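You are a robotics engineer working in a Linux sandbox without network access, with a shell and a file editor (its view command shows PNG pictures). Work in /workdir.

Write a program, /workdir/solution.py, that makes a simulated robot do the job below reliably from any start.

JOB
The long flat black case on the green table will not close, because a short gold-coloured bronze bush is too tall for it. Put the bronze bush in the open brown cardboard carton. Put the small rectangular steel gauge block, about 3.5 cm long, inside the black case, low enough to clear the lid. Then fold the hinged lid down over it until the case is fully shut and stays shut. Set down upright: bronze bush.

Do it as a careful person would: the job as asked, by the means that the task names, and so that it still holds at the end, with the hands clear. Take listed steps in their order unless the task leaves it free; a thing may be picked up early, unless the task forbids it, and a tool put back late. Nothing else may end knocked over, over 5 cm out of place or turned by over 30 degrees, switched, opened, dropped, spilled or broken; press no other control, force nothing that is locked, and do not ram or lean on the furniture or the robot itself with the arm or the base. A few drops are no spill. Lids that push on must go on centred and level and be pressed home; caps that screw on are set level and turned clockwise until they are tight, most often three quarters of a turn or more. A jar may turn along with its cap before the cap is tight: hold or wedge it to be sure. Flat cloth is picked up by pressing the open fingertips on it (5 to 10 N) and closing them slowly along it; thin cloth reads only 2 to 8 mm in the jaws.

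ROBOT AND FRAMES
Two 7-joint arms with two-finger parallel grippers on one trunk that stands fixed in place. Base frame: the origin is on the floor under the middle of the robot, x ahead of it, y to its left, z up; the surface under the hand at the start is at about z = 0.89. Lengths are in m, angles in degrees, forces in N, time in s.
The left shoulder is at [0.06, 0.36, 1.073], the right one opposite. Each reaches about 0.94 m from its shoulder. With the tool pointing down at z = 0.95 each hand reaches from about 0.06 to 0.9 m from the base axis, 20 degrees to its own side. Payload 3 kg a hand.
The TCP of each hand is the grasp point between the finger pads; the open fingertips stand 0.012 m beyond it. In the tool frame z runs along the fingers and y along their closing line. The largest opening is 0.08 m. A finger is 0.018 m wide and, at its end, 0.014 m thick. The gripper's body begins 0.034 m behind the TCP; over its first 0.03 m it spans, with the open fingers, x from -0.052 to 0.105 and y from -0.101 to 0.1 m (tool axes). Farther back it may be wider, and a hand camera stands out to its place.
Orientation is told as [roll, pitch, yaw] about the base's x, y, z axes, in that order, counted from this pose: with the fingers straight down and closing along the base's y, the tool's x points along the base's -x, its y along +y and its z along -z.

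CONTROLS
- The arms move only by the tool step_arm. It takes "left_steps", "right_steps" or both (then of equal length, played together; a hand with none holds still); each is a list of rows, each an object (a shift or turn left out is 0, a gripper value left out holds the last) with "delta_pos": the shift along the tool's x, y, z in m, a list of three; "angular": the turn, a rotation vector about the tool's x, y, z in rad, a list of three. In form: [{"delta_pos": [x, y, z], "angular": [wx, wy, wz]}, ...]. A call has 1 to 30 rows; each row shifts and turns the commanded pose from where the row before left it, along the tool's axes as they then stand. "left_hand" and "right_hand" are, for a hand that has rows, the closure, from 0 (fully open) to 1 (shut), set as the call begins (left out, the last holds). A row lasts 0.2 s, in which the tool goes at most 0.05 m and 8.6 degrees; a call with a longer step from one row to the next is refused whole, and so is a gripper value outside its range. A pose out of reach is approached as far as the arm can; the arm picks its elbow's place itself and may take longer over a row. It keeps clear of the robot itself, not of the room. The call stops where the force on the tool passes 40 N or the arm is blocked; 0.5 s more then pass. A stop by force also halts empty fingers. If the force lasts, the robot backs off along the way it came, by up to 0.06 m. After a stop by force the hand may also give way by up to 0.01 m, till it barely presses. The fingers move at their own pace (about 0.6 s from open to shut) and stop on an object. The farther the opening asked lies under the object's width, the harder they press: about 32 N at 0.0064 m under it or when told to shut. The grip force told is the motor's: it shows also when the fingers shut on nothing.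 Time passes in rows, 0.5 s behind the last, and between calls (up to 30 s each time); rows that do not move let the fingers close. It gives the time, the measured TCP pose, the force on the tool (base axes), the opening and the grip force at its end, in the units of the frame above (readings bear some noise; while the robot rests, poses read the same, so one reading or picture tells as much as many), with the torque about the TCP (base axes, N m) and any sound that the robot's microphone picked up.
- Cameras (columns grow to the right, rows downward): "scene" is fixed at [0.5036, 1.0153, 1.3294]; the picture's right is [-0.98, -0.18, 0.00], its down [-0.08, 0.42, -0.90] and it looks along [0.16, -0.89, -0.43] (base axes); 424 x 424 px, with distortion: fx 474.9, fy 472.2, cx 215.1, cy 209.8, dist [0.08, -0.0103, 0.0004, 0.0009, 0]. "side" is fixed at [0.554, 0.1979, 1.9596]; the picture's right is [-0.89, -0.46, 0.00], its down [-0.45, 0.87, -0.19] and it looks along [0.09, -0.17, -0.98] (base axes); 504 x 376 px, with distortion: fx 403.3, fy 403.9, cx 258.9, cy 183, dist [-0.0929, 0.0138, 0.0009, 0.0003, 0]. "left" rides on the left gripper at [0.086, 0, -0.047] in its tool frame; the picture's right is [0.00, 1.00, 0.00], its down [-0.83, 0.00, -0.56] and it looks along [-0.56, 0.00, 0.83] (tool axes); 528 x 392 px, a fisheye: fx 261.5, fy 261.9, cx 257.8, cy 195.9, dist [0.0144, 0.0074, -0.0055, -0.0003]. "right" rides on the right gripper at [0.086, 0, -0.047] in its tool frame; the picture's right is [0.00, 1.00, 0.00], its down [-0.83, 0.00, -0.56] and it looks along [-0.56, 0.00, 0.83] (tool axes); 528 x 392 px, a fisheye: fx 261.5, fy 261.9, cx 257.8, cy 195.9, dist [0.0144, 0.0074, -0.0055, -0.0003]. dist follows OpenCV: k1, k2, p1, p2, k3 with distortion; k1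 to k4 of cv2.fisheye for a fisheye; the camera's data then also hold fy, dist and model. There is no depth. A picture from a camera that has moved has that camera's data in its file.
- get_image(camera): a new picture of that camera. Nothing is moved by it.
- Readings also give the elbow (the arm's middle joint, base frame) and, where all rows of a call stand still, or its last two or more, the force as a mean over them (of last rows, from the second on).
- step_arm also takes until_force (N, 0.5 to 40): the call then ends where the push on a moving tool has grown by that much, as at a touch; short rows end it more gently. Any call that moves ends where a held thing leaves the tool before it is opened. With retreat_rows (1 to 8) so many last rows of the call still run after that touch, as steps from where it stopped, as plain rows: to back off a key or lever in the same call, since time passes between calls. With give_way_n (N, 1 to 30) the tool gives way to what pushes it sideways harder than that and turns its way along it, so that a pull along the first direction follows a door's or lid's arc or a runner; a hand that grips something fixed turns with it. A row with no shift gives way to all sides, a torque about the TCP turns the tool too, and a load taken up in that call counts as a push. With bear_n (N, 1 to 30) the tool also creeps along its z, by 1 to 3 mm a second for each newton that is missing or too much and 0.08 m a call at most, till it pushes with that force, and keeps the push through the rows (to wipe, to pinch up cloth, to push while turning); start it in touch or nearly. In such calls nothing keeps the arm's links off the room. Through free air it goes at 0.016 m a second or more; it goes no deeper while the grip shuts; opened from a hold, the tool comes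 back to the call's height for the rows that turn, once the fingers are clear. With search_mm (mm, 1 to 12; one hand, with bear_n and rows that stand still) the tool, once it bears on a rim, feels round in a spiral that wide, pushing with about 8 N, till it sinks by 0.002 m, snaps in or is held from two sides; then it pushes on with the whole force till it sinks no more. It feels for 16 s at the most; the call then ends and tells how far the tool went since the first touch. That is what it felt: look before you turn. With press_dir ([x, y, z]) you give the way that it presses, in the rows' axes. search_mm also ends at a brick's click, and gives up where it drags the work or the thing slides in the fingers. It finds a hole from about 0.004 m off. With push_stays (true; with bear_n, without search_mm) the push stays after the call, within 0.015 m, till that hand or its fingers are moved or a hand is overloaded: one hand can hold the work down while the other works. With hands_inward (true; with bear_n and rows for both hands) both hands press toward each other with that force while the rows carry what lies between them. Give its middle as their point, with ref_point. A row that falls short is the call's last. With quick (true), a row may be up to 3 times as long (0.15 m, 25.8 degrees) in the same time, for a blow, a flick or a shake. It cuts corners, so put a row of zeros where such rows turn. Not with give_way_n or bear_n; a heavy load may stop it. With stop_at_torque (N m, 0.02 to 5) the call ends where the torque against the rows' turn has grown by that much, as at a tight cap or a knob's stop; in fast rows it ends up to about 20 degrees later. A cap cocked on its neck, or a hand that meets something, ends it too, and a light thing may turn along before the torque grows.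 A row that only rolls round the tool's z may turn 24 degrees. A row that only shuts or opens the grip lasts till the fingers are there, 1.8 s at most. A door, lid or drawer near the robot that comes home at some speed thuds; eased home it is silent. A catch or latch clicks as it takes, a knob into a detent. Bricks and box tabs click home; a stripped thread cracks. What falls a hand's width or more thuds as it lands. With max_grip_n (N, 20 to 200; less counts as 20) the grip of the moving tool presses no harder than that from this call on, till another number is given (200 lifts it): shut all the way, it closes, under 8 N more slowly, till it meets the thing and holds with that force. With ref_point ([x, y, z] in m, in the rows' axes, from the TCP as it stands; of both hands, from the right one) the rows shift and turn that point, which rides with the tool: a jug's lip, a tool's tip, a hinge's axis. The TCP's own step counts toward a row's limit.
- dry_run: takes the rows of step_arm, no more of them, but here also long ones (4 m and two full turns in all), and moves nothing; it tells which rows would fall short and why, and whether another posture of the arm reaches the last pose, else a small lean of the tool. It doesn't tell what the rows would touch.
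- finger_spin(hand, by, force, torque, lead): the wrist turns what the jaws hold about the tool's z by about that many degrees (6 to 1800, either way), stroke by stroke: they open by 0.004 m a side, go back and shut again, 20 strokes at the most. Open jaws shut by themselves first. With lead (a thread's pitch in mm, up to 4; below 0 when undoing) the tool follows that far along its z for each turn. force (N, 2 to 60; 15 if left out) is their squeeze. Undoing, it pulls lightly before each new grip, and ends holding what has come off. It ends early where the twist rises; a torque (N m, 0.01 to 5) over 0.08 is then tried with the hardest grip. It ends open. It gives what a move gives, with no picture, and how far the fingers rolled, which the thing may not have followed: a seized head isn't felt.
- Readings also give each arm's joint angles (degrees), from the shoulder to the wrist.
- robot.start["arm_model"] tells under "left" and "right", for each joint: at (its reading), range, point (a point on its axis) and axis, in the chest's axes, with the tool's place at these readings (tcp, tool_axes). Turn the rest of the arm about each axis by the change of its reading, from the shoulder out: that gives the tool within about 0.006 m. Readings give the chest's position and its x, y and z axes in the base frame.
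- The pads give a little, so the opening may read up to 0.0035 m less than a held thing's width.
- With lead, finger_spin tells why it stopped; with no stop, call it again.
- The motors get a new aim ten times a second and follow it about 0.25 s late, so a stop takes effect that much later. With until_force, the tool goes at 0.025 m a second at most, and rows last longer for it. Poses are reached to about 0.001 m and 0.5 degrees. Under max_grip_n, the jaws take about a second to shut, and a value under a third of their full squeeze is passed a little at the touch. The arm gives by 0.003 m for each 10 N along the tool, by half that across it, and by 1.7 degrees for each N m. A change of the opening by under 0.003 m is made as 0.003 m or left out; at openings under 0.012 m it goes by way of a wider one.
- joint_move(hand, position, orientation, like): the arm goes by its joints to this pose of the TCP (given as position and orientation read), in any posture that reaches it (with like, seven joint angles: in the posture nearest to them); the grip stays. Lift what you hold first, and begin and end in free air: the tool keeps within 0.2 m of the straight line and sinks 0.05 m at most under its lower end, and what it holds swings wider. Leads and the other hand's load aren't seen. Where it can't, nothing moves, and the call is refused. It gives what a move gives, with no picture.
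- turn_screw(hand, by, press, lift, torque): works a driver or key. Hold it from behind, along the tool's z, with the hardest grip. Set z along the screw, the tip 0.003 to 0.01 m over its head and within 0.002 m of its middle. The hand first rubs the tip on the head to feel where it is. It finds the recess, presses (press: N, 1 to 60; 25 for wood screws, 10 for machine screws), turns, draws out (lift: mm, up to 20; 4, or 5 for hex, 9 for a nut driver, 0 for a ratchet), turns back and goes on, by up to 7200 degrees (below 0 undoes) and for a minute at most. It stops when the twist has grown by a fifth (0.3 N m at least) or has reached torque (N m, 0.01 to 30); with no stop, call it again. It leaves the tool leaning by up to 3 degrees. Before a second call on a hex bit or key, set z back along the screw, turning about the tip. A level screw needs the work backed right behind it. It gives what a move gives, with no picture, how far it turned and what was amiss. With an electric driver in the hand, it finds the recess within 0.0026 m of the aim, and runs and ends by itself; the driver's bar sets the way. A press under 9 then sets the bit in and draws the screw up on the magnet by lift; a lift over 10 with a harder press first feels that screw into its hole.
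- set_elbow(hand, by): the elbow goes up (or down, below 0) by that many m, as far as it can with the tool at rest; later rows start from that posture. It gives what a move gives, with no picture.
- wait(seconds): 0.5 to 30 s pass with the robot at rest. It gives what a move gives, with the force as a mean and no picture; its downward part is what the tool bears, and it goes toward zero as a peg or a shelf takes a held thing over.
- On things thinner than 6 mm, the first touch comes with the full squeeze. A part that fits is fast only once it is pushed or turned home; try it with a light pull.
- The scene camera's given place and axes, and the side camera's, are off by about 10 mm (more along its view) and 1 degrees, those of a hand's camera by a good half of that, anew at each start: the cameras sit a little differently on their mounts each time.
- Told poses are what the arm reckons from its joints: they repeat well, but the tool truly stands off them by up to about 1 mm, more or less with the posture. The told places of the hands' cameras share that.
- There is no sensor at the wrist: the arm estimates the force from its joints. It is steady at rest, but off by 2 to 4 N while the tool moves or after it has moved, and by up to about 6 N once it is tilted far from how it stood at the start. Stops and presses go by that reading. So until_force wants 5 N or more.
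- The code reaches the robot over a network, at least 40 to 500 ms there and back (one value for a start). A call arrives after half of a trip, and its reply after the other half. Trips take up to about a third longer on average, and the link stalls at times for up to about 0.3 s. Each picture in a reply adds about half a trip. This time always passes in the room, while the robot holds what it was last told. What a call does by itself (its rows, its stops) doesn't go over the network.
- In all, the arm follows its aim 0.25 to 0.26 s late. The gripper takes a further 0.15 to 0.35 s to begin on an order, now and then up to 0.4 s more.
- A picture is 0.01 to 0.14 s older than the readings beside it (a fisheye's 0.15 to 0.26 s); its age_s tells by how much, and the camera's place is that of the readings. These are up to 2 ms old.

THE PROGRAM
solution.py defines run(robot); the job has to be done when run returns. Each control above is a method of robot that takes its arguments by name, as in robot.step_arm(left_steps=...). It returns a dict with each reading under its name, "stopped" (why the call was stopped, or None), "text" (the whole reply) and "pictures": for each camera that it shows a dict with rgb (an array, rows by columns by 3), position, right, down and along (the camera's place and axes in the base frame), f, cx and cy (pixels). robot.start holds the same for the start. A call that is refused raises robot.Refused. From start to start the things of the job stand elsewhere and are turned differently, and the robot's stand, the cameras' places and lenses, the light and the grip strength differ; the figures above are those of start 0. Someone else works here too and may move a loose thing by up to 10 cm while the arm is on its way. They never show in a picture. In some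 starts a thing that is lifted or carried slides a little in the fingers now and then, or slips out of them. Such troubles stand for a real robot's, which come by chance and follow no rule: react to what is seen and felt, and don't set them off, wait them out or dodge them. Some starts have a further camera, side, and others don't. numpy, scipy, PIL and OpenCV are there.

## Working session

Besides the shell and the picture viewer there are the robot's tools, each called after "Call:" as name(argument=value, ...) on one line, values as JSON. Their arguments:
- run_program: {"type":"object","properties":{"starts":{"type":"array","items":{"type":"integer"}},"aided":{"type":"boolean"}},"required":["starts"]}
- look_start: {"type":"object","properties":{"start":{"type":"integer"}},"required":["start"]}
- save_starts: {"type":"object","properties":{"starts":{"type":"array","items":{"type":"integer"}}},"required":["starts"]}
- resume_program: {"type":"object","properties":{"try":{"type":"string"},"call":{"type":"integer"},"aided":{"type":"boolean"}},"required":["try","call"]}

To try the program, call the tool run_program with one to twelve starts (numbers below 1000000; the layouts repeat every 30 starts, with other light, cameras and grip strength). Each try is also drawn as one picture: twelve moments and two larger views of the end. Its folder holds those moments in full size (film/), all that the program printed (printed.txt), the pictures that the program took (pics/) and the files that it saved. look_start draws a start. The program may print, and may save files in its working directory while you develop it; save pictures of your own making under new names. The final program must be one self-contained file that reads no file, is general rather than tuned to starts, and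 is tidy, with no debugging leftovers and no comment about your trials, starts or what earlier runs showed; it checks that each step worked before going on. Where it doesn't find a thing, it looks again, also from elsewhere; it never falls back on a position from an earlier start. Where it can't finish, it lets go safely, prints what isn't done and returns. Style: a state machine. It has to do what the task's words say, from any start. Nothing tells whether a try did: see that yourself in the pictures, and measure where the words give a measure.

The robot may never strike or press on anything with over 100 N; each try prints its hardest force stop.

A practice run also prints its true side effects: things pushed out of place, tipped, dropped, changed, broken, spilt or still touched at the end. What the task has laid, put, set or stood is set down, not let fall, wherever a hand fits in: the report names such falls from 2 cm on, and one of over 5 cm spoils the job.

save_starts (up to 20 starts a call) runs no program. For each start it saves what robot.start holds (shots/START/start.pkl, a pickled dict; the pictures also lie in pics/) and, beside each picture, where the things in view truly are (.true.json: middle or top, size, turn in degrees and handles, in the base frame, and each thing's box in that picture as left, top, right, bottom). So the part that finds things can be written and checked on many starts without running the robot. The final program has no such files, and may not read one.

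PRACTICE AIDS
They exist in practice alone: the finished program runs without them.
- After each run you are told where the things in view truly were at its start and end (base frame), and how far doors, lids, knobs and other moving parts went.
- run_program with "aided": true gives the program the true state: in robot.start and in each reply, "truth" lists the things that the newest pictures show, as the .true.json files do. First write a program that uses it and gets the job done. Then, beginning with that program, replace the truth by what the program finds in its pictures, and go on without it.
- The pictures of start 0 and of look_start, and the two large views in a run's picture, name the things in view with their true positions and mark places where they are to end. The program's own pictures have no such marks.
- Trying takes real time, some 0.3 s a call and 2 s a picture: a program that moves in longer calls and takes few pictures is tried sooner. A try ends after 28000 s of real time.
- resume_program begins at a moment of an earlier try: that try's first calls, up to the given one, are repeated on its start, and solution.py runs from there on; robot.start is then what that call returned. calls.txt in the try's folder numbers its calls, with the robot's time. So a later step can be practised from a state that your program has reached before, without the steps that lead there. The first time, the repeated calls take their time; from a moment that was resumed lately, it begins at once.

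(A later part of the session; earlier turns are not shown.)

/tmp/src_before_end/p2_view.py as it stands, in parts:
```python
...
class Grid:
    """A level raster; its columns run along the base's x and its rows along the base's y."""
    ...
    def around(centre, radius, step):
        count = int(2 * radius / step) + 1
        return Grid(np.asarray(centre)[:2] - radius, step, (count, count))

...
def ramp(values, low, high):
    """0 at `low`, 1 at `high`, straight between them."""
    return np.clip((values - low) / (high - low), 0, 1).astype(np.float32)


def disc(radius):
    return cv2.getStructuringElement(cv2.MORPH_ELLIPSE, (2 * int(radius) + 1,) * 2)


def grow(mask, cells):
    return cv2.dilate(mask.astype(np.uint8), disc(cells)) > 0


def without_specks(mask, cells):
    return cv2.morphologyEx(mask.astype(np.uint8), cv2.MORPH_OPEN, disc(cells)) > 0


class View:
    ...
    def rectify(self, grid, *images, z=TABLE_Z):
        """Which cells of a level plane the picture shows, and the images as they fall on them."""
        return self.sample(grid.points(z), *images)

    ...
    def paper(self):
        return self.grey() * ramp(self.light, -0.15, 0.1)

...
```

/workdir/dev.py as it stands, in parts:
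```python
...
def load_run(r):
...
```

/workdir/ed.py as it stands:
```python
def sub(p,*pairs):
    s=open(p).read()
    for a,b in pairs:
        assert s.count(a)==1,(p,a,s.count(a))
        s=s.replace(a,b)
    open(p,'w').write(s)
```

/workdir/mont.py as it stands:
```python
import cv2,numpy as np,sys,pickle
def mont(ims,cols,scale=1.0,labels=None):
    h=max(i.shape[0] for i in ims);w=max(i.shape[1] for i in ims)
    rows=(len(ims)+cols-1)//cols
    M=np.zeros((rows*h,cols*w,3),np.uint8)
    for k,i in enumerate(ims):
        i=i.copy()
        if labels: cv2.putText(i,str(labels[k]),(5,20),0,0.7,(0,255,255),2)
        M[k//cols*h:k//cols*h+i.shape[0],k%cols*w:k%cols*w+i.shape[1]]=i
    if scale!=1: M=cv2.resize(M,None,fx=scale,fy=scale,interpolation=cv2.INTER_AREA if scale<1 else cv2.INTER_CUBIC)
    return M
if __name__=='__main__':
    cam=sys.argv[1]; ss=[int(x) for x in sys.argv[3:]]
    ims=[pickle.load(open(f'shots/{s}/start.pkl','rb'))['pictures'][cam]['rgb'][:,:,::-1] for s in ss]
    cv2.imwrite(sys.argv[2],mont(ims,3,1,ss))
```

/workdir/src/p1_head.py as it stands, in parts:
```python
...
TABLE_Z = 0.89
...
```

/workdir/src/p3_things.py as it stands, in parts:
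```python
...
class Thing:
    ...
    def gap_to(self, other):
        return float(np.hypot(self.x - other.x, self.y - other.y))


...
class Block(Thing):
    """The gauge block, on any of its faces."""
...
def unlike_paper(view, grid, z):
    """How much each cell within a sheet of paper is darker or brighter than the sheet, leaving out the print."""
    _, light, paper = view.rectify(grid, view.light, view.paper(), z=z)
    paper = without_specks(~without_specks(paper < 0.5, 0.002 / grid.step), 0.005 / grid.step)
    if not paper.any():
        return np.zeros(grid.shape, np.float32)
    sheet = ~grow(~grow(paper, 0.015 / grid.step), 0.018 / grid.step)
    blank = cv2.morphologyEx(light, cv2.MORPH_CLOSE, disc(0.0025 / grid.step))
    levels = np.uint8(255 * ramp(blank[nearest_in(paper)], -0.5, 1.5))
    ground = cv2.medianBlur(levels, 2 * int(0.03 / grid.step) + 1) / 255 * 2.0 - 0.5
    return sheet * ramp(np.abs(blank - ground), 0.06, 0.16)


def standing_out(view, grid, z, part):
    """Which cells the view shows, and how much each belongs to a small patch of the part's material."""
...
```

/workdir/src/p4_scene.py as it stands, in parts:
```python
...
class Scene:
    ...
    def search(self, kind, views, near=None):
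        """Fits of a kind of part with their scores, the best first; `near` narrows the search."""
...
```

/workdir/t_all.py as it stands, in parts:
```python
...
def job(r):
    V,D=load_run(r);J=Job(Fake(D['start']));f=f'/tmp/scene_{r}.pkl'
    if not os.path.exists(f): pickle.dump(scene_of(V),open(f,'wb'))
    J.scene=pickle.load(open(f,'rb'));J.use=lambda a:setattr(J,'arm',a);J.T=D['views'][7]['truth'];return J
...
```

```bash
cd /workdir && cat src/p7_job.py; cat devlog.py; cat t_paper.py; cat dev.py
```

```text
# ---------------------------------------------------------------- the job

class State(Enum):
    """Each state is run by the method of Job that its value names."""
    SURVEY = "survey"
    SEARCH = "search"
    INSPECT = "inspect"
    TELL_ENDS = "tell_ends"
    PLAN = "plan"
    SWING_LID = "swing_lid"
    TURN_CARTON = "turn_carton"
    GRASP = "grasp"
    CARRY = "carry"
    SET_DOWN = "set_down"
    SHUT_LID = "shut_lid"
    CHECK_LID = "check_lid"
    RECOVER = "recover"
    END = "end"


MOST_VISITS = {State.SURVEY: 12, State.INSPECT: 150, State.SWING_LID: 6, State.SHUT_LID: 5}
STEPS = ("the bronze bush is not standing in the carton", "the gauge block is not in the case", "the case is not shut")


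class Job:
    def __init__(self, robot):
        self.robot = robot
        self.arms = [Arm(robot, side) for side in ("right", "left")]
        self.planner = Planner(self.arms)
        self.arm = self.arms[0]     # the arm at work
        self.step = 0               # the index of the first of STEPS that is still to do
        self.scene = None
        self.views = []             # the pictures of the last survey
        self.surveys = 0
        self.leads = []             # places at which to look for the part
        self.tried = []             # those at which it was not found, each with the best score there
        self.searches = 0           # since the part was last seen
        self.part = None
        self.sure = False           # whether it was seen beyond doubt
        self.doubted = None         # the part as it was last thought to be gone
        self.kept_upright = True    # whether the bush is known to stand the right way up
        self.grip = None
        self.direct = True          # whether the part goes straight to its container, or by way of the table
        self.was_set_down = False
        self.target = None          # the pose that the hand is working toward
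        self.wanted = None          # the scene as it should be for the grasp
        self.carton_home = None     # the carton as it stood before it was pushed aside

    def run(self):
        state, visits = State.SURVEY, Counter()
        while state is not State.END and visits[state] < MOST_VISITS.get(state, 50):
            visits[state] += 1
            try:
                state = getattr(self, state.value)()
            except (Setback, self.robot.Refused) as trouble:
                print(f"{state.value}: {trouble}")
                state = State.RECOVER

    # Helpers

    @property
    def kind(self):
        return (Bush, Block)[self.step]

    @property
    def container(self):
        return (self.scene.carton, self.scene.case)[self.step]

    def go_on(self):
        """The state in which the job goes on after a survey, a setback or a finished step."""
        if self.scene is None:
            return State.SURVEY
        if self.arm.load is not None:
            return State.CARRY
        if self.step < 2:
            return State.INSPECT if self.leads else State.SEARCH
        if self.carton_home:
            self.wanted, self.carton_home = replace(self.scene, carton=self.carton_home), None
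            return State.TURN_CARTON
        return State.SHUT_LID if self.step == 2 else State.END

    def park(self, arm):
        place = over_table(arm.shoulder + 0.36 * heading(25 * arm.sign), 0.36)
        if arm.load is None and np.linalg.norm(arm.pose.p - place) > 0.02:
            arm.travel(self.scene, Pose(place, tool_axes(90)), FULL_OPENING)

    def use(self, arm):
        """Gives an arm the table: the other one goes out of its way."""
        self.arm = self.arms[1 - self.arms.index(arm)]
        self.park(self.arm)
        self.arm = arm

    def look(self):
        """A picture from where the hand stands; the case and the carton must still be in their places."""
        view = self.arm.look()
        if self.scene.contradicted_by(view):
            self.views = []
            raise Setback("the case or the carton is not as it was")
        return view

    def looks_at(self, point, count, distances=(0.17, 0.2, 0.24), normal=UP):
        """Takes pictures of a face with this middle and normal, one by one and from different sides."""
        eyes = []
        arms = sorted(self.arms, key=lambda arm: np.linalg.norm(point - arm.shoulder) - 0.12 * (arm is self.arm))
        for _ in range(count):
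            arm, pose = self.planner.lookout(self.scene, arms, point, normal, distances, eyes)
            if arm is None:
                return
            self.use(arm)
            self.target = pose
            arm.travel(self.scene, pose, FULL_OPENING)
            self.target = None
            eyes.append(pose.to_base(CAMERA_PLACE))
            yield self.look()

    def glint_at(self, end, count):
        """The mean of the two brightest glints at an end of the bush, or None if that end can't be seen."""
        glints = []
        for view in self.looks_at(end.p, count, CLOSE_UP, end.axes[:, 2]):
            glint = chamfer_glint(view, end)
            glints = glints if glint is None else sorted(glints + [glint])[-2:]
            if len(glints) == 2 and glints[0] > TOP_GLINT:
                break
        return np.mean(glints) if glints else None

    def spots(self, scene, direct):
        if not direct:
            return table_spots(scene, self.part)
        return carton_spots(scene) if self.kind is Bush else case_spots(scene.case)

    def is_home(self, part):
        return self.container.depth_inside(part.solids()[0]).min() > -0.003 and part.right_way_up

    def untried(self, places):
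        return [place for place in places if all(np.linalg.norm(place - lead) > 0.04 for lead, _ in self.tried)]

    def take_stock(self):
        """The state that follows on a sighting of the part."""
        return self.finish_step() if self.was_set_down and self.is_home(self.part) else State.PLAN

    def finish_step(self):
        self.step += 1
        self.leads, self.was_set_down = [], False
        return self.go_on()

    # The states

    def survey(self):
        """Sweeps both cameras over the table and finds the case, the carton and the clutter.

        It sweeps from further places too if they are not found, or if the part has been searched for in vain.
        """
        earlier, holder = self.scene, self.arm if self.arm.load is not None else None
        views = [] if self.surveys else [arm.view(self.robot.start["pictures"][arm.side]) for arm in self.arms]
        self.surveys += 1
        for sweep, swing in enumerate((0, 22, -22)):
            for arm in sorted(self.arms, key=lambda arm: arm is holder):
                self.use(arm)
                for twist, radius, height in ((70, 0.6, 0.26), (0, 0.66, 0.24), (-70, 0.62, 0.26)):
                    place = arm.shoulder + radius * heading(arm.sign * max(arm.outward + swing, MOST_INWARD))
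                    with suppress(FellShort):       # a picture from near that place will do
                        arm.travel(self.scene, arm.twisted(over_table(place, height), -UP, twist), FULL_OPENING)
                    views.append(arm.look())
            if sweep < min(self.searches, 2):
                continue
            if earlier is None:
                calibrate(views)
            case = find_case(views, earlier and earlier.case)
            carton = case and find_carton(views, case.solids())
            if carton:
                self.scene = Scene.seen_in(views, case, carton)
                self.views, self.leads = views, []
                return self.go_on()
        raise Setback("the case or the carton is not to be seen")

    def search(self):
        """Lists places to look at: likely ones, those around the first that was tried, and those hard to see."""
        likely = [part.frame.p for part, score in self.scene.search(self.kind, self.views) if score > 0.25]
        again = [lead for lead, score in sorted(self.tried, key=lambda tried: -tried[1])[:2] if score > 0.25]
        around = [lead + 0.1 * heading(angle) for lead, _ in self.tried[:1] for angle in range(0, 360, 60)]
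        self.leads = (self.untried(likely)[:3] + self.untried(around) + again
                      + self.untried(self.scene.blind_spots(20))[:5])
        self.searches += 1
        return State.INSPECT

    def inspect(self):
        """Looks closely at the next lead. This also checks a part that has been set down."""
        if not self.leads:
            return State.SURVEY
        lead = self.leads.pop(0)
        views = list(self.looks_at(lead + 0.012 * UP, 2 if self.untried([lead]) else 4))
        fits = self.scene.search(self.kind, views, lead)
        part, score = next((fit for fit in fits if np.linalg.norm(fit[0].frame.p - lead) < 0.05), (None, 0.0))
        if score < LEAST_SCORES[min(self.searches, len(LEAST_SCORES) - 1)]:
            self.tried.append((lead, score))
            self.leads[:0] = self.untried(part.frame.p for part, score in fits if score > min(LEAST_SCORES))[:2]
            return State.INSPECT
        self.part, self.sure = part, score > LEAST_SCORES[0]
        self.leads, self.tried, self.searches = [part.frame.p], [], 0
        if self.kind is Block:
            return self.take_stock()
        bush = posture_of(part, views)
        self.part = replace(bush, top=int(self.kept_upright and bush.standing))
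        return self.take_stock() if self.part.right_way_up else State.TELL_ENDS

    def tell_ends(self):
        """Finds out which end of a bush that has fallen or been turned is its top."""
        bush = self.part
        if bush.standing:
            glint = self.glint_at(bush.end(1), 6)
            lead = 0 if glint is None else glint - TOP_GLINT
        else:
            glints = [self.glint_at(bush.end(sign), 2) for sign in (1, -1)]
            lead = np.subtract(*(TOP_GLINT / 2 if glint is None else glint for glint in glints))
        self.part = replace(bush, top=int(np.sign(lead)))
        self.kept_upright = self.part.right_way_up
        return self.take_stock()

    def plan(self):
        """Takes the easiest way: straight or by way of the table, and with the lid or the carton moved if need be."""
        now = self.scene
        openings = [(0.0, State.GRASP, now)]
        openings += [(2.5 + (LID_OPEN - angle) / 20, State.SWING_LID, now.with_lid(angle))
                     for angle in LID_STOPS if abs(angle - now.case.lid) > 6]
        if self.kind is Block and not self.carton_home:
            openings += [(7 + 60 * push, State.TURN_CARTON, scene) for push, scene in now.with_carton_turned()]
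        ways = [(extra + 4 * (not direct), direct, *way) for extra, *way in openings for direct in (True, False)]
        least, best = np.inf, None
        for extra, direct, state, scene in sorted(ways, key=lambda way: way[0]):
            if extra < least:
                cost, arm, grasp = self.planner.transfer(scene, self.part, self.spots(scene, direct), direct)
                if cost + extra < least:
                    least, best = cost + extra, (state, arm, scene, direct, grasp)
        if best is None:
            if self.sure and self.is_home(self.part):
                return self.finish_step()
            self.views = []
            raise Setback(f"no hand can take the {self.part.name}")
        state, arm, self.wanted, self.direct, self.grip = best
        if state is State.GRASP:
            self.use(arm)
        return state

    def turn_carton(self):
        """Pushes one end of the carton a little aside, to make room for the hand, or back again."""
        arm, (inside, pushed, eased) = self.planner.carton_stroke(self.scene, self.wanted)
        self.use(arm)
        self.target = inside
        arm.travel(self.scene, arm.raised(inside, inside.p[2] + 0.045), 0.0)
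        self.look()
        arm.move([inside], 0.012, until_force=10)
        self.carton_home, self.views = self.scene.carton if self.step < 2 else None, []
        arm.move([pushed], 0.004, until_force=15)
        self.scene, self.target = self.wanted, None
        arm.move([eased, eased, arm.raised(eased, eased.p[2] + 0.045)], 0.012)
        return State.SURVEY

    def push_lid(self, goal):
        arm, path = self.planner.lid_stroke(self.scene, goal)
        self.use(arm)
        self.target = path[1]
        arm.travel(self.scene, path[0], 0.0)
        self.look()
        self.views, views = [], self.views      # if the stroke fails, the lid's angle is unknown
        arm.move(path[1:], 0.012, until_force=12)
        self.scene, self.views, self.target = self.scene.with_lid(goal), views, None

    def swing_lid(self):
        """Swings the lid part of the way, to make room for the hand."""
        away = 0.008 * np.sign(self.wanted.case.lid - self.scene.case.lid) * self.scene.case.frame.axes[:, 1]
        self.push_lid(self.wanted.case.lid)
        clear = self.arm.pose.shifted(away)
        self.arm.move([clear, clear, self.arm.raised(clear, TABLE_Z + 0.17)], 0.012)
        self.look()
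        return State.INSPECT

    def grasp(self):
        arm, grip, self.target = self.arm, self.grip, self.grip.pose
        path = way_in(grip.pose, grip.rise)
        arm.travel(self.scene, path[0], grip.opening)
        in_front = self.scene.in_front(self.scene.container_of(self.part))
        seen, score = fit_part(self.part, [self.look()], in_front, any_posture=False)
        found_again = self.doubted and self.doubted.gap_to(self.part) < 0.004
        if score >= 0 and not found_again and (score < 0.15 or seen.gap_to(self.part) > 0.008):
            self.target, self.doubted = None, self.part
            raise Setback(f"the {self.part.name} is no longer where it was")
        self.was_set_down = False
        if not arm.follow(path[1:] + path[-1:], 0.02, until_force=10):
            arm.follow([arm.pose.shifted(0.002 * UP)], 0.002)       # the part may lie on the clipboard
        if np.any(np.abs(arm.pose.p - grip.pose.p) > (0.005, 0.005, 0.01)):
            raise Setback(f"the hand has not reached the {self.part.name}")
        arm.set_jaws(0.0)
        if not max(grip.widths[0], EMPTY_JAWS) < arm.opening < grip.widths[1]:
            arm.set_jaws(grip.opening)
            raise Setback(f"the jaws have not got the {self.part.name}")
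        arm.load, self.target = grip.corners, None
        self.kept_upright = False
        arm.move(path[-2::-1], 0.012)
        return State.CARRY

    def carry(self):
        """Brings the part over its resting place and sees that this is still there."""
        placings = self.planner.placings(self.scene, self.arm, self.grip, self.spots(self.scene, self.direct))
        if not placings and self.direct:
            self.direct = False
            return State.CARRY
        if not placings:
            return State.END
        self.target = placings[0][1]
        self.arm.travel(self.scene, way_in(self.target)[0])
        self.look()
        return State.SET_DOWN

    def set_down(self):
        arm, path = self.arm, way_in(self.target)
        arm.move(path[1:-1], 0.02, until_force=10)
        for _ in range(3):
            arm.follow([self.target.shifted(-0.006 * UP)], 0.0015, until_force=6)
            if arm.pose.p[2] < self.target.p[2] + 0.003:
                break
        if arm.pose.p[2] > self.target.p[2] + 0.012:
            raise Setback("the part has met something above its resting place")
        self.leads = [over_table(arm.pose.to_base(arm.load.mean(axis=0)))]
        arm.load, self.target, self.was_set_down = None, None, True
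        self.kept_upright = self.grip.held.right_way_up
        arm.set_jaws(max(self.grip.opening, arm.opening + 0.012))
        arm.move(path[-2::-1], 0.012)
        return State.INSPECT

    def shut_lid(self):
        """Folds the lid down and presses it, a little harder each time, till its catch takes."""
        self.push_lid(LID_AJAR)
        arm, self.arm.heard = self.arm, ""
        self.scene = self.scene.with_lid(0.0)
        above, resting = arm.pose, arm.force[2]
        shut_z = TABLE_Z + CASE_SIZE[2] + LID_THICKNESS + TIP_LENGTH
        arm.follow([above.shifted((shut_z + 0.004 - above.p[2]) * UP)], 0.004)
        for _ in range(8):
            if "click" in arm.heard or arm.force[2] - resting > LID_PRESS:
                break
            arm.follow([arm.pose.shifted(-0.003 * UP)], 0.002)
        latched = "click" in arm.heard or abs(arm.pose.p[2] - shut_z) < 0.0025
        arm.follow([above, arm.raised(above, TABLE_Z + 0.12)], 0.012)
        if not latched:
            raise Setback("the lid's catch has not taken")
        return State.CHECK_LID

    def check_lid(self):
        views = list(self.looks_at(self.scene.case.frame.p + 0.035 * UP, 1, (0.24, 0.28)))
        case = best_of([fit_container(replace(self.scene.case, lid=angle), views) for angle in (0, 40, 80)], 0.3)
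        if case is None or case.lid > LID_AJAR:
            self.views = []
            raise Setback("the lid has not stayed down")
        return self.finish_step()

    def recover(self):
        """Backs the hand off, notes what has failed, and finds out where to go on."""
        arm = self.arm
        if self.target is not None and self.views:
            self.planner.failed.append((arm.side, self.target))
        self.target = None
        if self.step < 2 and self.grip is not None and arm.opening < EMPTY_JAWS:
            self.leads.insert(0, over_table(arm.pose.p))
        clear = arm.pose.backed(float(np.clip(TABLE_Z + 0.09 - arm.pose.p[2], 0, 0.06)))
        arm.follow([clear, clear], 0.012)
        return self.go_on() if self.views else State.SURVEY

    def end(self):
        """Sets down what is still held, takes the hands away and tells what is not done."""
        for arm in self.arms:
            try:
                if arm.load is not None:
                    arm.follow([arm.pose.shifted((TABLE_Z - arm.pose.p[2]) * UP)], 0.003, until_force=6)
                    arm.load = None
                    arm.set_jaws(arm.opening + 0.015)
                    arm.follow([arm.pose.backed(0.07)], 0.012)
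                self.park(arm)
            except (Setback, self.robot.Refused) as trouble:
                print(f"end: {trouble}")
        print("Not done: " + "; ".join(STEPS[self.step:]) + "." if self.step < len(STEPS) else "The job is done.")


def run(robot):
    job = Job(robot)
    try:
        job.run()
    finally:
        job.end()


# ---- dev
import pickle,time
_LOG=[];_out=open('log.txt','w');_T={};_t=[0]
def _p(*a): print(*a,file=_out,flush=True)
class _R:
    def __init__(s,r): s.r=r;s.start=r.start;s.Refused=r.Refused;s.note(r.start)
    def note(s,x):
        for t in x.get('truth') or []: _T[t['name']]=t
        return x
    def get_image(s,**k): return s.note(s.r.get_image(**k))
    def step_arm(s,**k):
        x=s.r.step_arm(**k);h='left' if 'left_steps' in k else 'right';_t[0]=x['t']
        _p('      t%.1f'%x['t'],h[0],len(k[h+'_steps']),x[h+'_position'],x[h+'_orientation'],'F',x[h+'_ft_force'],'w',x[h+'_gripper_width'],'j7',x[h+'_joint angles'][6],'el%.2f'%x[h+'_elbow'][2],(x['stopped'] or '')[:70],x.get('heard',''))
        for l in x['text'].splitlines():
            if 'leant' in l: _p('    LEANT',l);print(_S[0],l)
        return x
_view=Arm.view
def _v(self,pic):
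    _LOG.append(dict(side=self.side,pic=pic,p=self.pose.p,axes=self.pose.axes,opening=self.opening,load=self.load,truth=dict(_T),state=_S[0],step=_J[0].step if _J else 0))
    _p('    picture',len(_LOG)-1);return _view(self,pic)
Arm.view=_v;_S=['start'];_J=[]
def _d(q): return 'None' if q is None else type(q).__name__+str([round(float(v),4) for v in q.__dict__.values()])
_search=Scene.search
def _s(self,kind,views,near=None):
    f=_search(self,kind,views,near);_p('    search',[(_d(q),round(s,2)) for q,s in f[:3]]);return f
Scene.search=_s
def _wrap(name):
    f=getattr(Job,name)
    def g(self):
        _S[0]=name;_p(name.upper(),'step',self.step);t=time.process_time()
        if name=='grasp':
            G=self.grip;_p('    grip',self.arm.side,G.pose.p.round(4),'closing %.0f lean %.0f->%.0f open %.3f skew %.0f cost %.2f direct %s'%(azimuth(G.pose.axes[:,1]),np.degrees(np.arcsin(-G.pose.axes[2,0])),G.lean,G.opening,G.held.yaw-self.part.yaw,G.cost,self.direct))
        try: r=f(self)
        except Exception as e: _p('    !!',repr(e));raise
        if name=='survey': _p('   ',_d(self.scene.case),_d(self.scene.carton))
        if name in('inspect','check_lid','survey','swing_lid'): _p('    truth',[(n[-6:],t.get('now',t['centre']),t.get('yaw'),t.get('tilt')) for n,t in _T.items() if n in('bronze bush','gauge block','gauge case lid','black gauge case','open parts carton')])
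        _p('    cpu %.1f'%(time.process_time()-t));return r
    setattr(Job,name,g)
for _s_ in State: _wrap(_s_.value)
_fit=fit_part
def fit_part(g,v,i,any_posture=True):
    r=_fit(g,v,i,any_posture)
    if not any_posture: _p('    confirm',_d(r[0]),round(r[1],2))
    return r
def run(robot):
    J=Job(_R(robot));_J.append(J)
    try: J.run()
    finally:
        J.end()
        print('t',_t[0],'pictures',len(_LOG),'surveys',J.surveys)
        pickle.dump(dict(views=_LOG,mounts={a.side:a.camera.mount for a in J.arms},start={k:v for k,v in robot.start.items() if k!='pictures'}),open('data.pkl','wb'))
from dev import *
V,D=load_run('023_start102');S=scene_of(V);p=np.array((0.858,-0.061,0.89));b=Block(0.858,-0.061,157,TABLE_Z,0.009)
g=Grid.around(p,0.065,0.001);rows=[[],[]]
for i in (22,23,24,25,36,73,184):
    v=V[i];seen,sh=standing_out(v,g,0.899,b);im=np.dstack(v.rectify(g,*[v.lens['rgb'][...,k] for k in (2,1,0)],z=0.899)[1:]).astype(np.uint8)
    rows[0].append(im);rows[1].append(np.dstack([(sh*255).astype(np.uint8)]*3));f=fit_part(b,[v],S.in_front(None));print(i,D['views'][i]['state'],round(f[1],2),round(f[0].gap_to(b),4),np.ptp(v.lens['rgb']))
cv2.imwrite('/tmp/a.png',cv2.resize(np.vstack([np.hstack(r) for r in rows]),None,fx=2,fy=2))
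print([(round(q.x,3),round(q.y,3),round(s,2)) for q,s in S.search(Block,V[22:24],np.array([0.88,0.035,0.89]))])
import glob,pickle,time,sys
exec(''.join(open(f).read() for f in sorted(glob.glob('/workdir/src/p*.py'))))
from mont import mont
SIDES=('left','right')
def load_views(f):
    D=pickle.load(open(f,'rb'))[0];cams={s:Camera() for s in SIDES};T={}
    V=[View(cams[d[0]],d[1],Pose(d[2],d[3]),0.08) for d in D]
    for d in D:
        for t in d[4]: T[t['name']]=t
    return V,cams,T
def load_cal(f):
    import os
    V,cams,T=load_views(f);m=f.replace('/s','/m')
    if not os.path.exists(m):
        calibrate(V[:8]);pickle.dump({s:cams[s].mount for s in SIDES},open(m,'wb'))
    for s,x in pickle.load(open(m,'rb')).items(): cams[s].mount=x
    return V,cams,T
def err(th,t,off,per): return 'None' if th is None else '(%.1f %.1f %.1f)'%((th.x-t['centre'][0])*1e3,(th.y-t['centre'][1])*1e3,wrap(th.yaw-t['yaw']-off,per))
def load_run(r):
    D=pickle.load(open(f'/workdir/runs/{r}/data.pkl','rb'));cams={s:Camera() for s in SIDES}
    for s,m in D['mounts'].items(): cams[s].mount=m
    class L:
        def __init__(s): s.c={}
        def __len__(s): return len(D['views'])
        def __getitem__(s,i):
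            if isinstance(i,slice): return [s[k] for k in range(len(s))[i]]
            if i not in s.c:
                d=D['views'][i];v=View(cams[d['side']],d['pic'],Pose(d['p'],d['axes']),d['opening'],d['load']);v.truth=d['truth'];v.d=d;s.c[i]=v
            return s.c[i]
    return L(),D
def crop(v,p,half=35,scale=4,gamma=.7,label=''):
    u,w=np.round(v.project(np.array(p))).astype(int);im=np.pad(v.lens['rgb'],((300,300),(300,300),(0,0)))
    im=im[w+300-half:w+300+half,u+300-half:u+300+half,::-1]
    if im.shape[:2]!=(2*half,2*half): im=np.zeros((2*half,2*half,3),np.uint8)
    im=cv2.resize((255*(im/255)**gamma).astype(np.uint8),None,fx=scale,fy=scale,interpolation=cv2.INTER_CUBIC)
    cv2.putText(im,label,(3,14),0,.45,(255,255,255));return im
def scene_of(V,W=None):
    W=W or V[:8];case=find_case(W);return Scene.seen_in(W,case,find_carton(W,case.solids()))
```

```bash
cd /workdir && python3 t_paper.py; cat t_insp.py; cat t_scores.py; nproc; ls runs | tail -30
```

```text
22 inspect 0.71 0.0088 255
23 inspect 0.8 0.0019 255
24 inspect 0.66 0.0071 255
25 inspect 0.73 0.0082 255
36 inspect 0.64 0.0023 252
73 inspect 0.5 0.0037 241
184 inspect 0.68 0.0014 255
[(np.float64(0.856), np.float64(-0.054), 0.6), (np.float64(0.804), np.float64(-0.009), 0.48), (np.float64(0.849), np.float64(-0.035), 0.4), (np.float64(0.791), np.float64(-0.032), 0.27), (np.float64(0.804), np.float64(0.005), 0.25), (np.float64(0.744), np.float64(-0.043), -1.0), (np.float64(0.782), np.float64(-0.041), -1.0)]
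from t_all import *
import re
def work(r):
    J=job(r);V,D=load_run(r);out=[];st=None;pics=[]
    for l in open(f'runs/{r}/log.txt'):
        m=re.match(r'([A-Z_]+) step (\d)',l)
        if m: st,step,pics,fits=m[1],int(m[2]),[],None
        if l.startswith('    picture'): pics.append(int(l.split()[1]))
        if l.startswith('    search') and st=='INSPECT' and pics:
            W=[V[i] for i in pics];t=W[-1].truth.get(('bronze bush','gauge block')[step])
            if t is None: continue
            t=np.array(t.get('now',t['centre']));eye=W[0].pose()
            lead=np.array([*t[:2],TABLE_Z])
            if max(np.linalg.norm(np.cross(unit(t-w.pose().p),w.pose().axes[:,2])) for w in W)>0.62 or np.linalg.norm(eye.p[:2]-t[:2])>0.16: continue
            fits=J.scene.search((Bush,Block)[step],W,lead)
            tr=[s for p,s in fits if np.hypot(p.x-t[0],p.y-t[1])<0.012];fa=[(round(s,2),round(p.x,3),round(p.y,3),round(float(np.hypot(p.x-t[0],p.y-t[1])),2)) for p,s in fits if np.hypot(p.x-t[0],p.y-t[1])>=0.012]
            out.append((2 if step==0 and J.scene.carton.depth_inside(t)>0 else step,r,pics[0],round(max(tr,default=-1),2),max(fa,default=(0,))))
    return out
if __name__=='__main__':
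    R=[r.split('/')[1] for r in sorted(glob.glob('runs/0*/data.pkl')) if r>='runs/'+sys.argv[1]]
    O=sum(mp.Pool().map(work,R,1),[])
    for step in (0,1,2):
        o=[x for x in O if x[0]==step];print(step,len(o))
        print(' true',[(x[3],x[1],x[2]) for x in sorted(o,key=lambda x:x[3])[:8]])
        print(' false',[(*x[4],x[1],x[2]) for x in sorted(o,key=lambda x:-x[4][0])[:8]])
import glob,re,sys,numpy as np
T={'Bush':[],'Block':[]};F={'Bush':[],'Block':[]};C={'Bush':[],'Block':[]}
for f in sorted(glob.glob('runs/0*/log.txt')):
    if f<'runs/'+sys.argv[1]: continue
    st=None;fits=None
    for l in open(f):
        m=re.match(r'([A-Z_]+) step',l)
        if m: st=m[1];fits=None
        if l.startswith('    search'): fits=re.findall(r"'(\w+)\[([-\d.]+), ([-\d.]+),.*?\]', ([-\d.]+)",l)
        if l.startswith('    confirm'):
            m=re.match(r'\s+confirm (\w+)\[.*\] ([-\d.]+)',l);C[m[1]].append(float(m[2]))
        if l.startswith('    truth') and st=='INSPECT' and fits:
            t={k:np.array(eval(v))[:2] for k,v in re.findall(r"'(e bush| block)', (\[.*?\])",l)}
            hit=False
            for k,x,y,s in fits:
                tt=t.get('e bush' if k=='Bush' else ' block')
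                if tt is None: continue
                d=np.hypot(float(x)-tt[0],float(y)-tt[1])
                if d<0.012:
                    if not hit: T[k].append((float(s),f[5:-8],round(d*1e3,1)))
                    hit=True
                else: F[k].append((float(s),f[5:-8],x,y))
for k in T:
    print(k,'true',len(T[k]),sorted(T[k])[:10]);print('  worst err',sorted(T[k],key=lambda t:-t[2])[:5]);print('  false',sorted(F[k])[::-1][:12]);print('  confirm',sorted(c for c in C[k] if c!=0)[:25])
2
018_start61
018_start63
018_start64
018_start72
018_start76
018_start85
019_start32
019_start35
019_start39
019_start44
019_start47
019_start50
019_start52
019_start59
020_start41
020_start42
020_start48
021_start41
021_start42
021_start48
021_start78
022_start42
023_start102
023_start106
023_start108
023_start115
023_start34
023_start42
023_start91
023_start93
```

View /tmp/a.png

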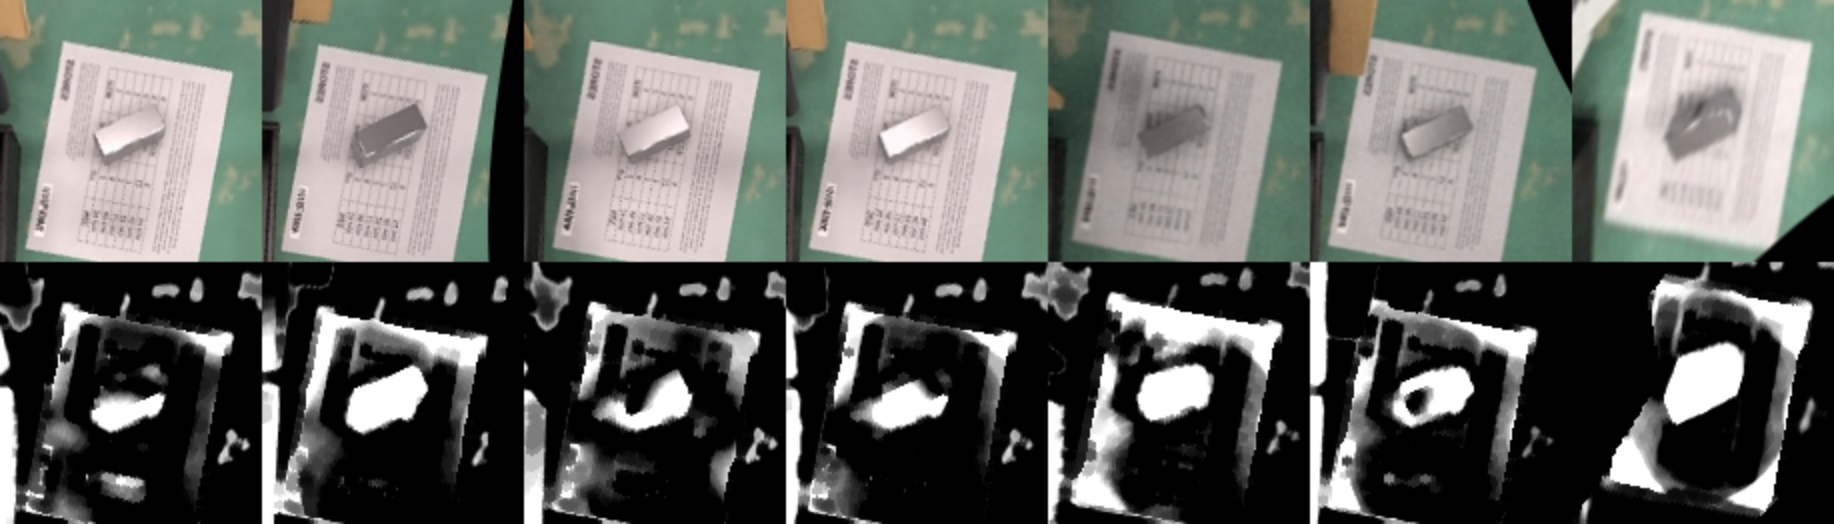

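```bash
cd /workdir && python3 - <<'E'
from ed import sub
sub('src/p3_things.py',('''    paper = without_specks(~without_specks(paper < 0.5, 0.002 / grid.step), 0.005 / grid.step)
    if not paper.any():
        return np.zeros(grid.shape, np.float32)
    sheet = ~grow(~grow(paper, 0.015 / grid.step), 0.018 / grid.step)
''','''    paper = ~grow(without_specks(paper < 0.5, 0.002 / grid.step), 0.005 / grid.step)
    if not paper.any():
        return np.zeros(grid.shape, np.float32)
    sheet = ~grow(~grow(paper, 0.02 / grid.step), 0.019 / grid.step)
'''))
E
python3 t_paper.py
```

```text
22 inspect 0.7 0.0088 255
23 inspect 0.76 0.0015 255
24 inspect 0.62 0.007 255
25 inspect 0.66 0.0141 255
36 inspect 0.61 0.0023 252
73 inspect 0.49 0.0039 241
184 inspect 0.75 0.0017 255
[(np.float64(0.856), np.float64(-0.053), 0.56), (np.float64(0.848), np.float64(-0.035), 0.38), (np.float64(0.791), np.float64(-0.032), 0.27), (np.float64(0.876), np.float64(-0.107), 0.01), (np.float64(0.744), np.float64(-0.043), -1.0), (np.float64(0.784), np.float64(-0.041), -1.0), (np.float64(0.802), np.float64(-0.005), -1.0)]
```

View /tmp/a.png

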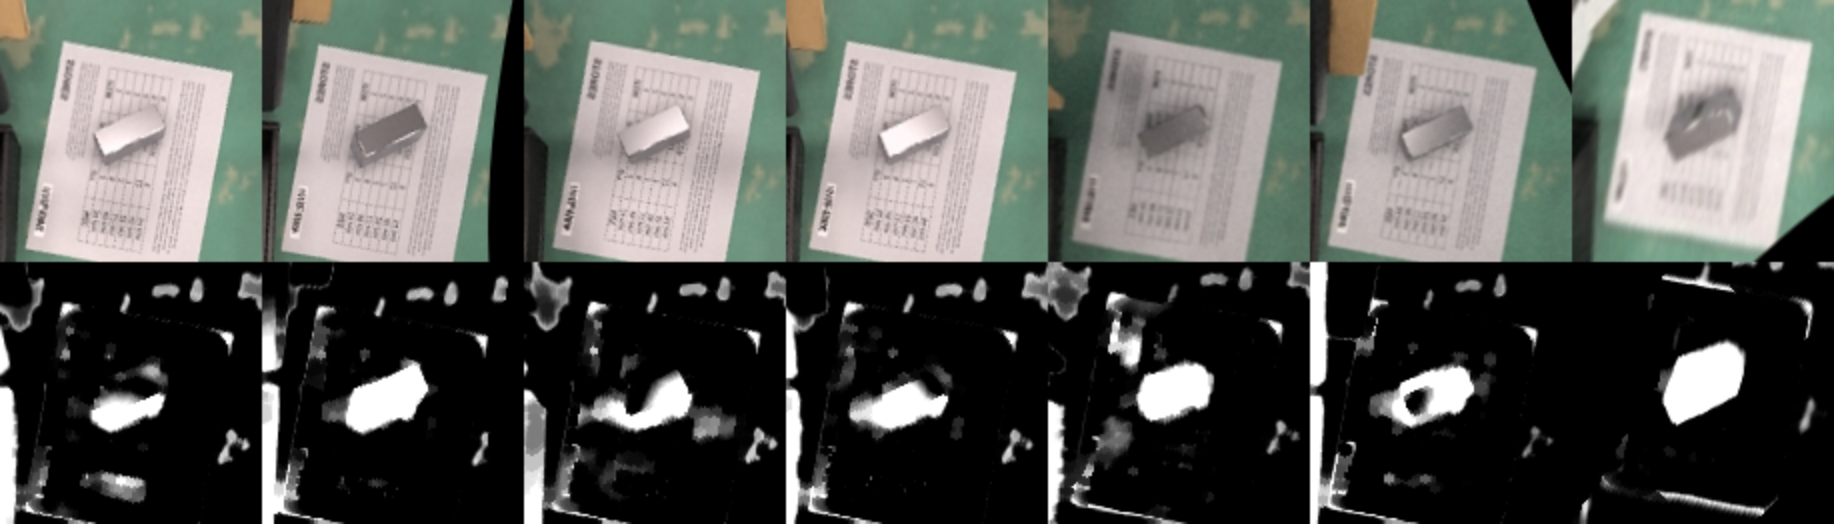

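```bash
cd /workdir && cat t_all.py; time timeout 570 python3 t_insp.py 018
```

```text
from t_plan import *
import multiprocessing as mp,io,contextlib,os
def scenes():
    seen={}
    for r in sorted(glob.glob('runs/0*_start*/data.pkl')):
        r=r.split('/')[1]
        if r>='006' and r[:3]!='007': seen.setdefault(int(r[9:])%30,r)
    return [seen[k] for k in sorted(seen)]
def job(r):
    V,D=load_run(r);J=Job(Fake(D['start']));f=f'/tmp/scene_{r}.pkl'
    if not os.path.exists(f): pickle.dump(scene_of(V),open(f,'wb'))
    J.scene=pickle.load(open(f,'rb'));J.use=lambda a:setattr(J,'arm',a);J.T=D['views'][7]['truth'];return J
def plan(J,b):
    J.part=b
    with contextlib.redirect_stdout(io.StringIO()): st=J.plan()
    return st
def work(r):
    J=job(r);J.step=1;t=J.T['gauge block'];b=Block(*t['centre'][:2],t['yaw']+90);out=''
    st=plan(J,b)
    if st.name in('GRASP','SWING_LID'):
        S=J.wanted;c,a,g=J.planner.transfer(S,b,J.spots(S,J.direct),J.direct)
        out='%s lid %.0f direct %d cost %.1f lean %.0f skew %.0f w %.0f'%(a.side,J.wanted.case.lid,J.direct,c,g.lean,wrap(azimuth(g.pose.axes[:,1])-b.yaw-90*(g.widths[0]<0.02),180),g.widths[0]*1e3+5)
        drop=g.pose.backed(0.04).p
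    else: out=st.name;drop=b.frame.p
    rng=np.random.default_rng(1);bad=[]
    for k in range(int(sys.argv[1])):
        while True:
            p=drop+rng.normal(0,0.02,3);q=Block(p[0],p[1],rng.uniform(0,180),height=rng.choice(BLOCK_SIZE,p=(.15,.3,.55)))
            if J.scene.on_open_table(q.solids()[0]*(1,1,0)+TABLE_Z*UP,0.0).all(): break
        if plan(J,q).name not in('GRASP','SWING_LID'): bad.append((round(q.x,3),round(q.y,3),round(q.yaw),q.height))
    print(r,int(r[9:])%30,t['centre'][:2],out,'| bad',len(bad),flush=True)
    return r,bad
if __name__=='__main__':
    pickle.dump(mp.Pool().map(work,scenes(),1),open('/tmp/bad.pkl','wb'))
0 80
 true [(0.67, '020_start42', 62), (0.68, '023_start93', 16), (0.73, '018_start38', 11), (0.77, '020_start48', 73), (0.77, '023_start93', 23), (0.79, '019_start39', 31), (0.79, '020_start48', 55), (0.81, '019_start35', 17)]
 false [(0.49, np.float64(0.51), np.float64(0.06), 0.08, '020_start48', 83), (0.46, np.float64(0.673), np.float64(0.223), 0.13, '023_start106', 26), (0.38, np.float64(0.511), np.float64(0.06), 0.08, '020_start48', 73), (0.29, np.float64(0.644), np.float64(-0.179), 0.12, '019_start47', 8), (0.26, np.float64(0.682), np.float64(0.14), 0.08, '019_start44', 13), (0.16, np.float64(0.637), np.float64(-0.173), 0.08, '019_start39', 13), (0.12, np.float64(0.533), np.float64(-0.159), 0.16, '023_start106', 11), (0.1, np.float64(0.676), np.float64(-0.179), 0.12, '019_start59', 8)]
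1 79
 true [(-1, '018_start61', 14), (-1, '018_start61', 18), (-1, '023_start115', 19), (0.5, '023_start102', 66), (0.54, '023_start102', 72), (0.57, '018_start85', 21), (0.57, '023_start102', 24), (0.63, '023_start102', 36)]
 false [(0.79, np.float64(0.642), np.float64(-0.311), 0.13, '018_start85', 14), (0.75, np.float64(0.64), np.float64(-0.211), 0.16, '018_start61', 22), (0.75, np.float64(0.644), np.float64(-0.314), 0.13, '023_start115', 19), (0.68, np.float64(0.642), np.float64(-0.212), 0.15, '018_start37', 21), (0.68, np.float64(0.755), np.float64(-0.046), 0.1, '020_start42', 80), (0.65, np.float64(0.834), np.float64(-0.082), 0.17, '023_start93', 154), (0.59, np.float64(0.648), np.float64(-0.314), 0.08, '023_start115', 22), (0.59, np.float64(0.773), np.float64(-0.05), 0.11, '023_start93', 78)]
2 42
 true [(0.78, '019_start52', 11), (0.79, '018_start37', 12), (0.82, '020_start48', 101), (0.83, '019_start32', 22), (0.83, '019_start44', 34), (0.85, '019_start59', 125), (0.86, '019_start59', 53), (0.86, '019_start59', 71)]
 false [(0.46, np.float64(0.873), np.float64(0.525), 0.13, '023_start91', 12), (0.31, np.float64(0.563), np.float64(0.349), 0.11, '019_start44', 34), (0.24, np.float64(0.517), np.float64(0.045), 0.18, '020_start48', 101), (0.04, np.float64(0.874), np.float64(0.51), 0.13, '018_start61', 12), (0.02, np.float64(0.68), np.float64(0.233), 0.13, '018_start72', 12), (0, '018_start37', 12), (0, '018_start85', 12), (0, '019_start32', 41)]
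real	1m58.465s
user	3m28.613s
sys	0m6.465s
```

```bash
cd /workdir && cat > t_false.py <<'E'
from t_all import *
rows=[[],[],[]]
for r,i,x,y in (('018_start85',14,.642,-.311),('018_start61',22,.64,-.211),('020_start42',80,.755,-.046),('023_start93',154,.834,-.082),('023_start115',22,.648,-.314),('023_start93',78,.773,-.05),('018_start37',21,.642,-.212)):
    J=job(r);V,D=load_run(r);W=V[i:i+2];p=np.array([x,y,TABLE_Z])
    f=sorted(J.scene.search(Block,W,p),key=lambda f:f[0].gap_to(Block(x,y,0)))[:2];print(r,[(round(q.x,3),round(q.y,3),round(q.yaw),q.floor,q.height,round(s,2)) for q,s in f])
    b=f[0][0];g=Grid.around(p,0.065,0.001);z=b.floor+b.height
    for k,v in enumerate(W):
        rows[k].append(np.dstack(v.rectify(g,*[v.lens['rgb'][...,c] for c in (2,1,0)],z=z)[1:]).astype(np.uint8))
    rows[2].append(np.dstack([(standing_out(v,g,z,b)[1]*255).astype(np.uint8) for v in (W[0],W[1],W[1])]))
cv2.imwrite('/tmp/a.png',cv2.resize(np.vstack([np.hstack(r) for r in rows]),None,fx=2,fy=2))
E
python3 t_false.py
```

```text
018_start85 [(np.float64(0.642), np.float64(-0.311), 170, 0.89, 0.014, 0.79), (np.float64(0.657), np.float64(-0.308), 150, 0.89, 0.035, 0.55)]
018_start61 [(np.float64(0.624), np.float64(-0.258), -10, 0.89, 0.035, 0.46), (np.float64(0.632), np.float64(-0.275), -5, 0.89, 0.014, 0.42)]
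020_start42 [(np.float64(0.756), np.float64(-0.046), 48, 0.894, 0.035, 0.68), (np.float64(0.771), np.float64(-0.046), 0, 0.894, 0.014, -1.0)]
023_start93 [(np.float64(0.834), np.float64(-0.081), 180, 0.89, 0.035, 0.65), (np.float64(0.832), np.float64(-0.092), 180, 0.89, 0.014, 0.64)]
023_start115 [(np.float64(0.647), np.float64(-0.314), -10, 0.89, 0.014, 0.6), (np.float64(0.668), np.float64(-0.309), 171, 0.89, 0.035, 0.2)]
023_start93 [(np.float64(0.765), np.float64(-0.046), 0, 0.894, 0.014, -1.0), (np.float64(0.787), np.float64(-0.034), 0, 0.894, 0.035, -1.0)]
018_start37 [(np.float64(0.67), np.float64(-0.207), 152, 0.89, 0.035, 0.42), (np.float64(0.569), np.float64(-0.186), 114, 0.89, 0.035, 0.64)]
```

View /tmp/a.png

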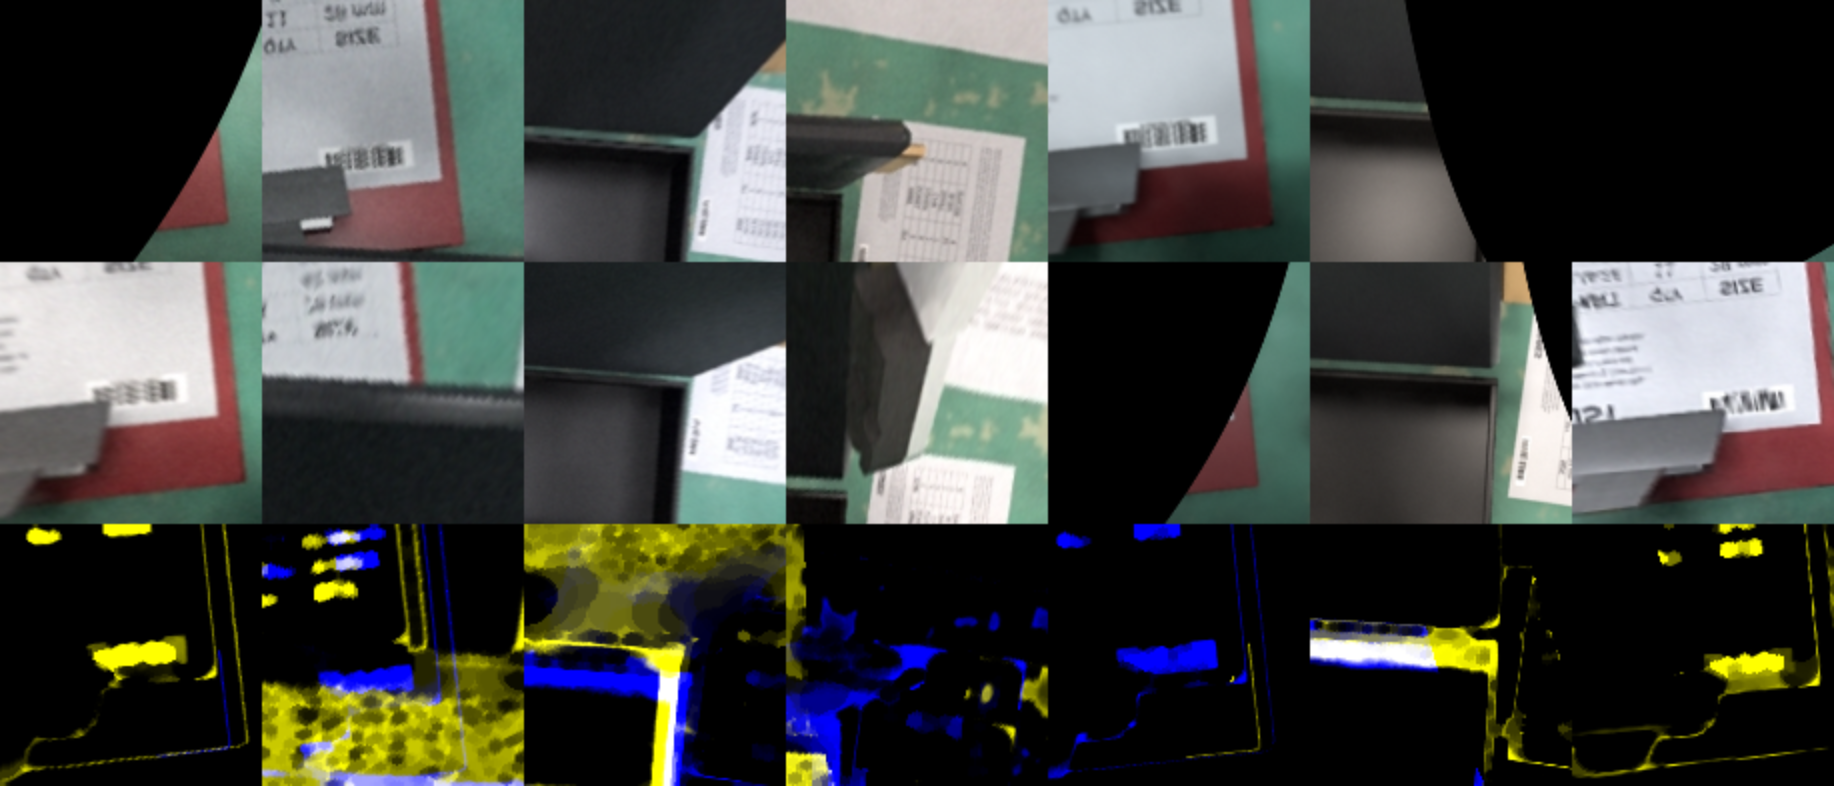

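```bash
cd /workdir && cat > t_rough.py <<'E'
from t_all import *
rows=[[],[],[]]
for r,i,x,y in (('018_start85',15,.642,-.311),('018_start61',22,.64,-.211),('023_start115',22,.648,-.314),('018_start37',22,.642,-.212),('018_start37',6,.642,-.212),('023_start102',22,.858,-.061),('023_start102',23,.858,-.061),('023_start102',36,.858,-.061),('023_start102',73,.858,-.061),('023_start102',184,.858,-.061)):
    V,D=load_run(r);v=V[i];p=np.array([x,y,TABLE_Z]);g=Grid.around(p,0.045,0.001);z=0.899
    rows[0].append(np.dstack(v.rectify(g,*[v.lens['rgb'][...,c] for c in (2,1,0)],z=z)[1:]).astype(np.uint8))
    light=v.rectify(g,v.light,z=z)[1]
    t=cv2.morphologyEx(light,cv2.MORPH_CLOSE,disc(2.5))-cv2.morphologyEx(light,cv2.MORPH_OPEN,disc(2.5))
    t=cv2.medianBlur(np.uint8(255*ramp(t,0,0.5)),9)
    rows[1].append(np.dstack([t]*3));print(r,i,round(t[40:50,35:55].mean()/510,2))
    rows[2].append(np.dstack([np.uint8(255*unlike_paper(v,g,z))]*3))
cv2.imwrite('/tmp/a.png',cv2.resize(np.vstack([np.hstack(r) for r in rows]),None,fx=2,fy=2))
E
python3 t_rough.py
```

```text
018_start85 15 0.06
018_start61 22 0.11
023_start115 22 0.13
018_start37 22 0.11
018_start37 6 0.01
023_start102 22 0.01
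023_start102 23 0.02
023_start102 36 0.01
023_start102 73 0.02
023_start102 184 0.01
```

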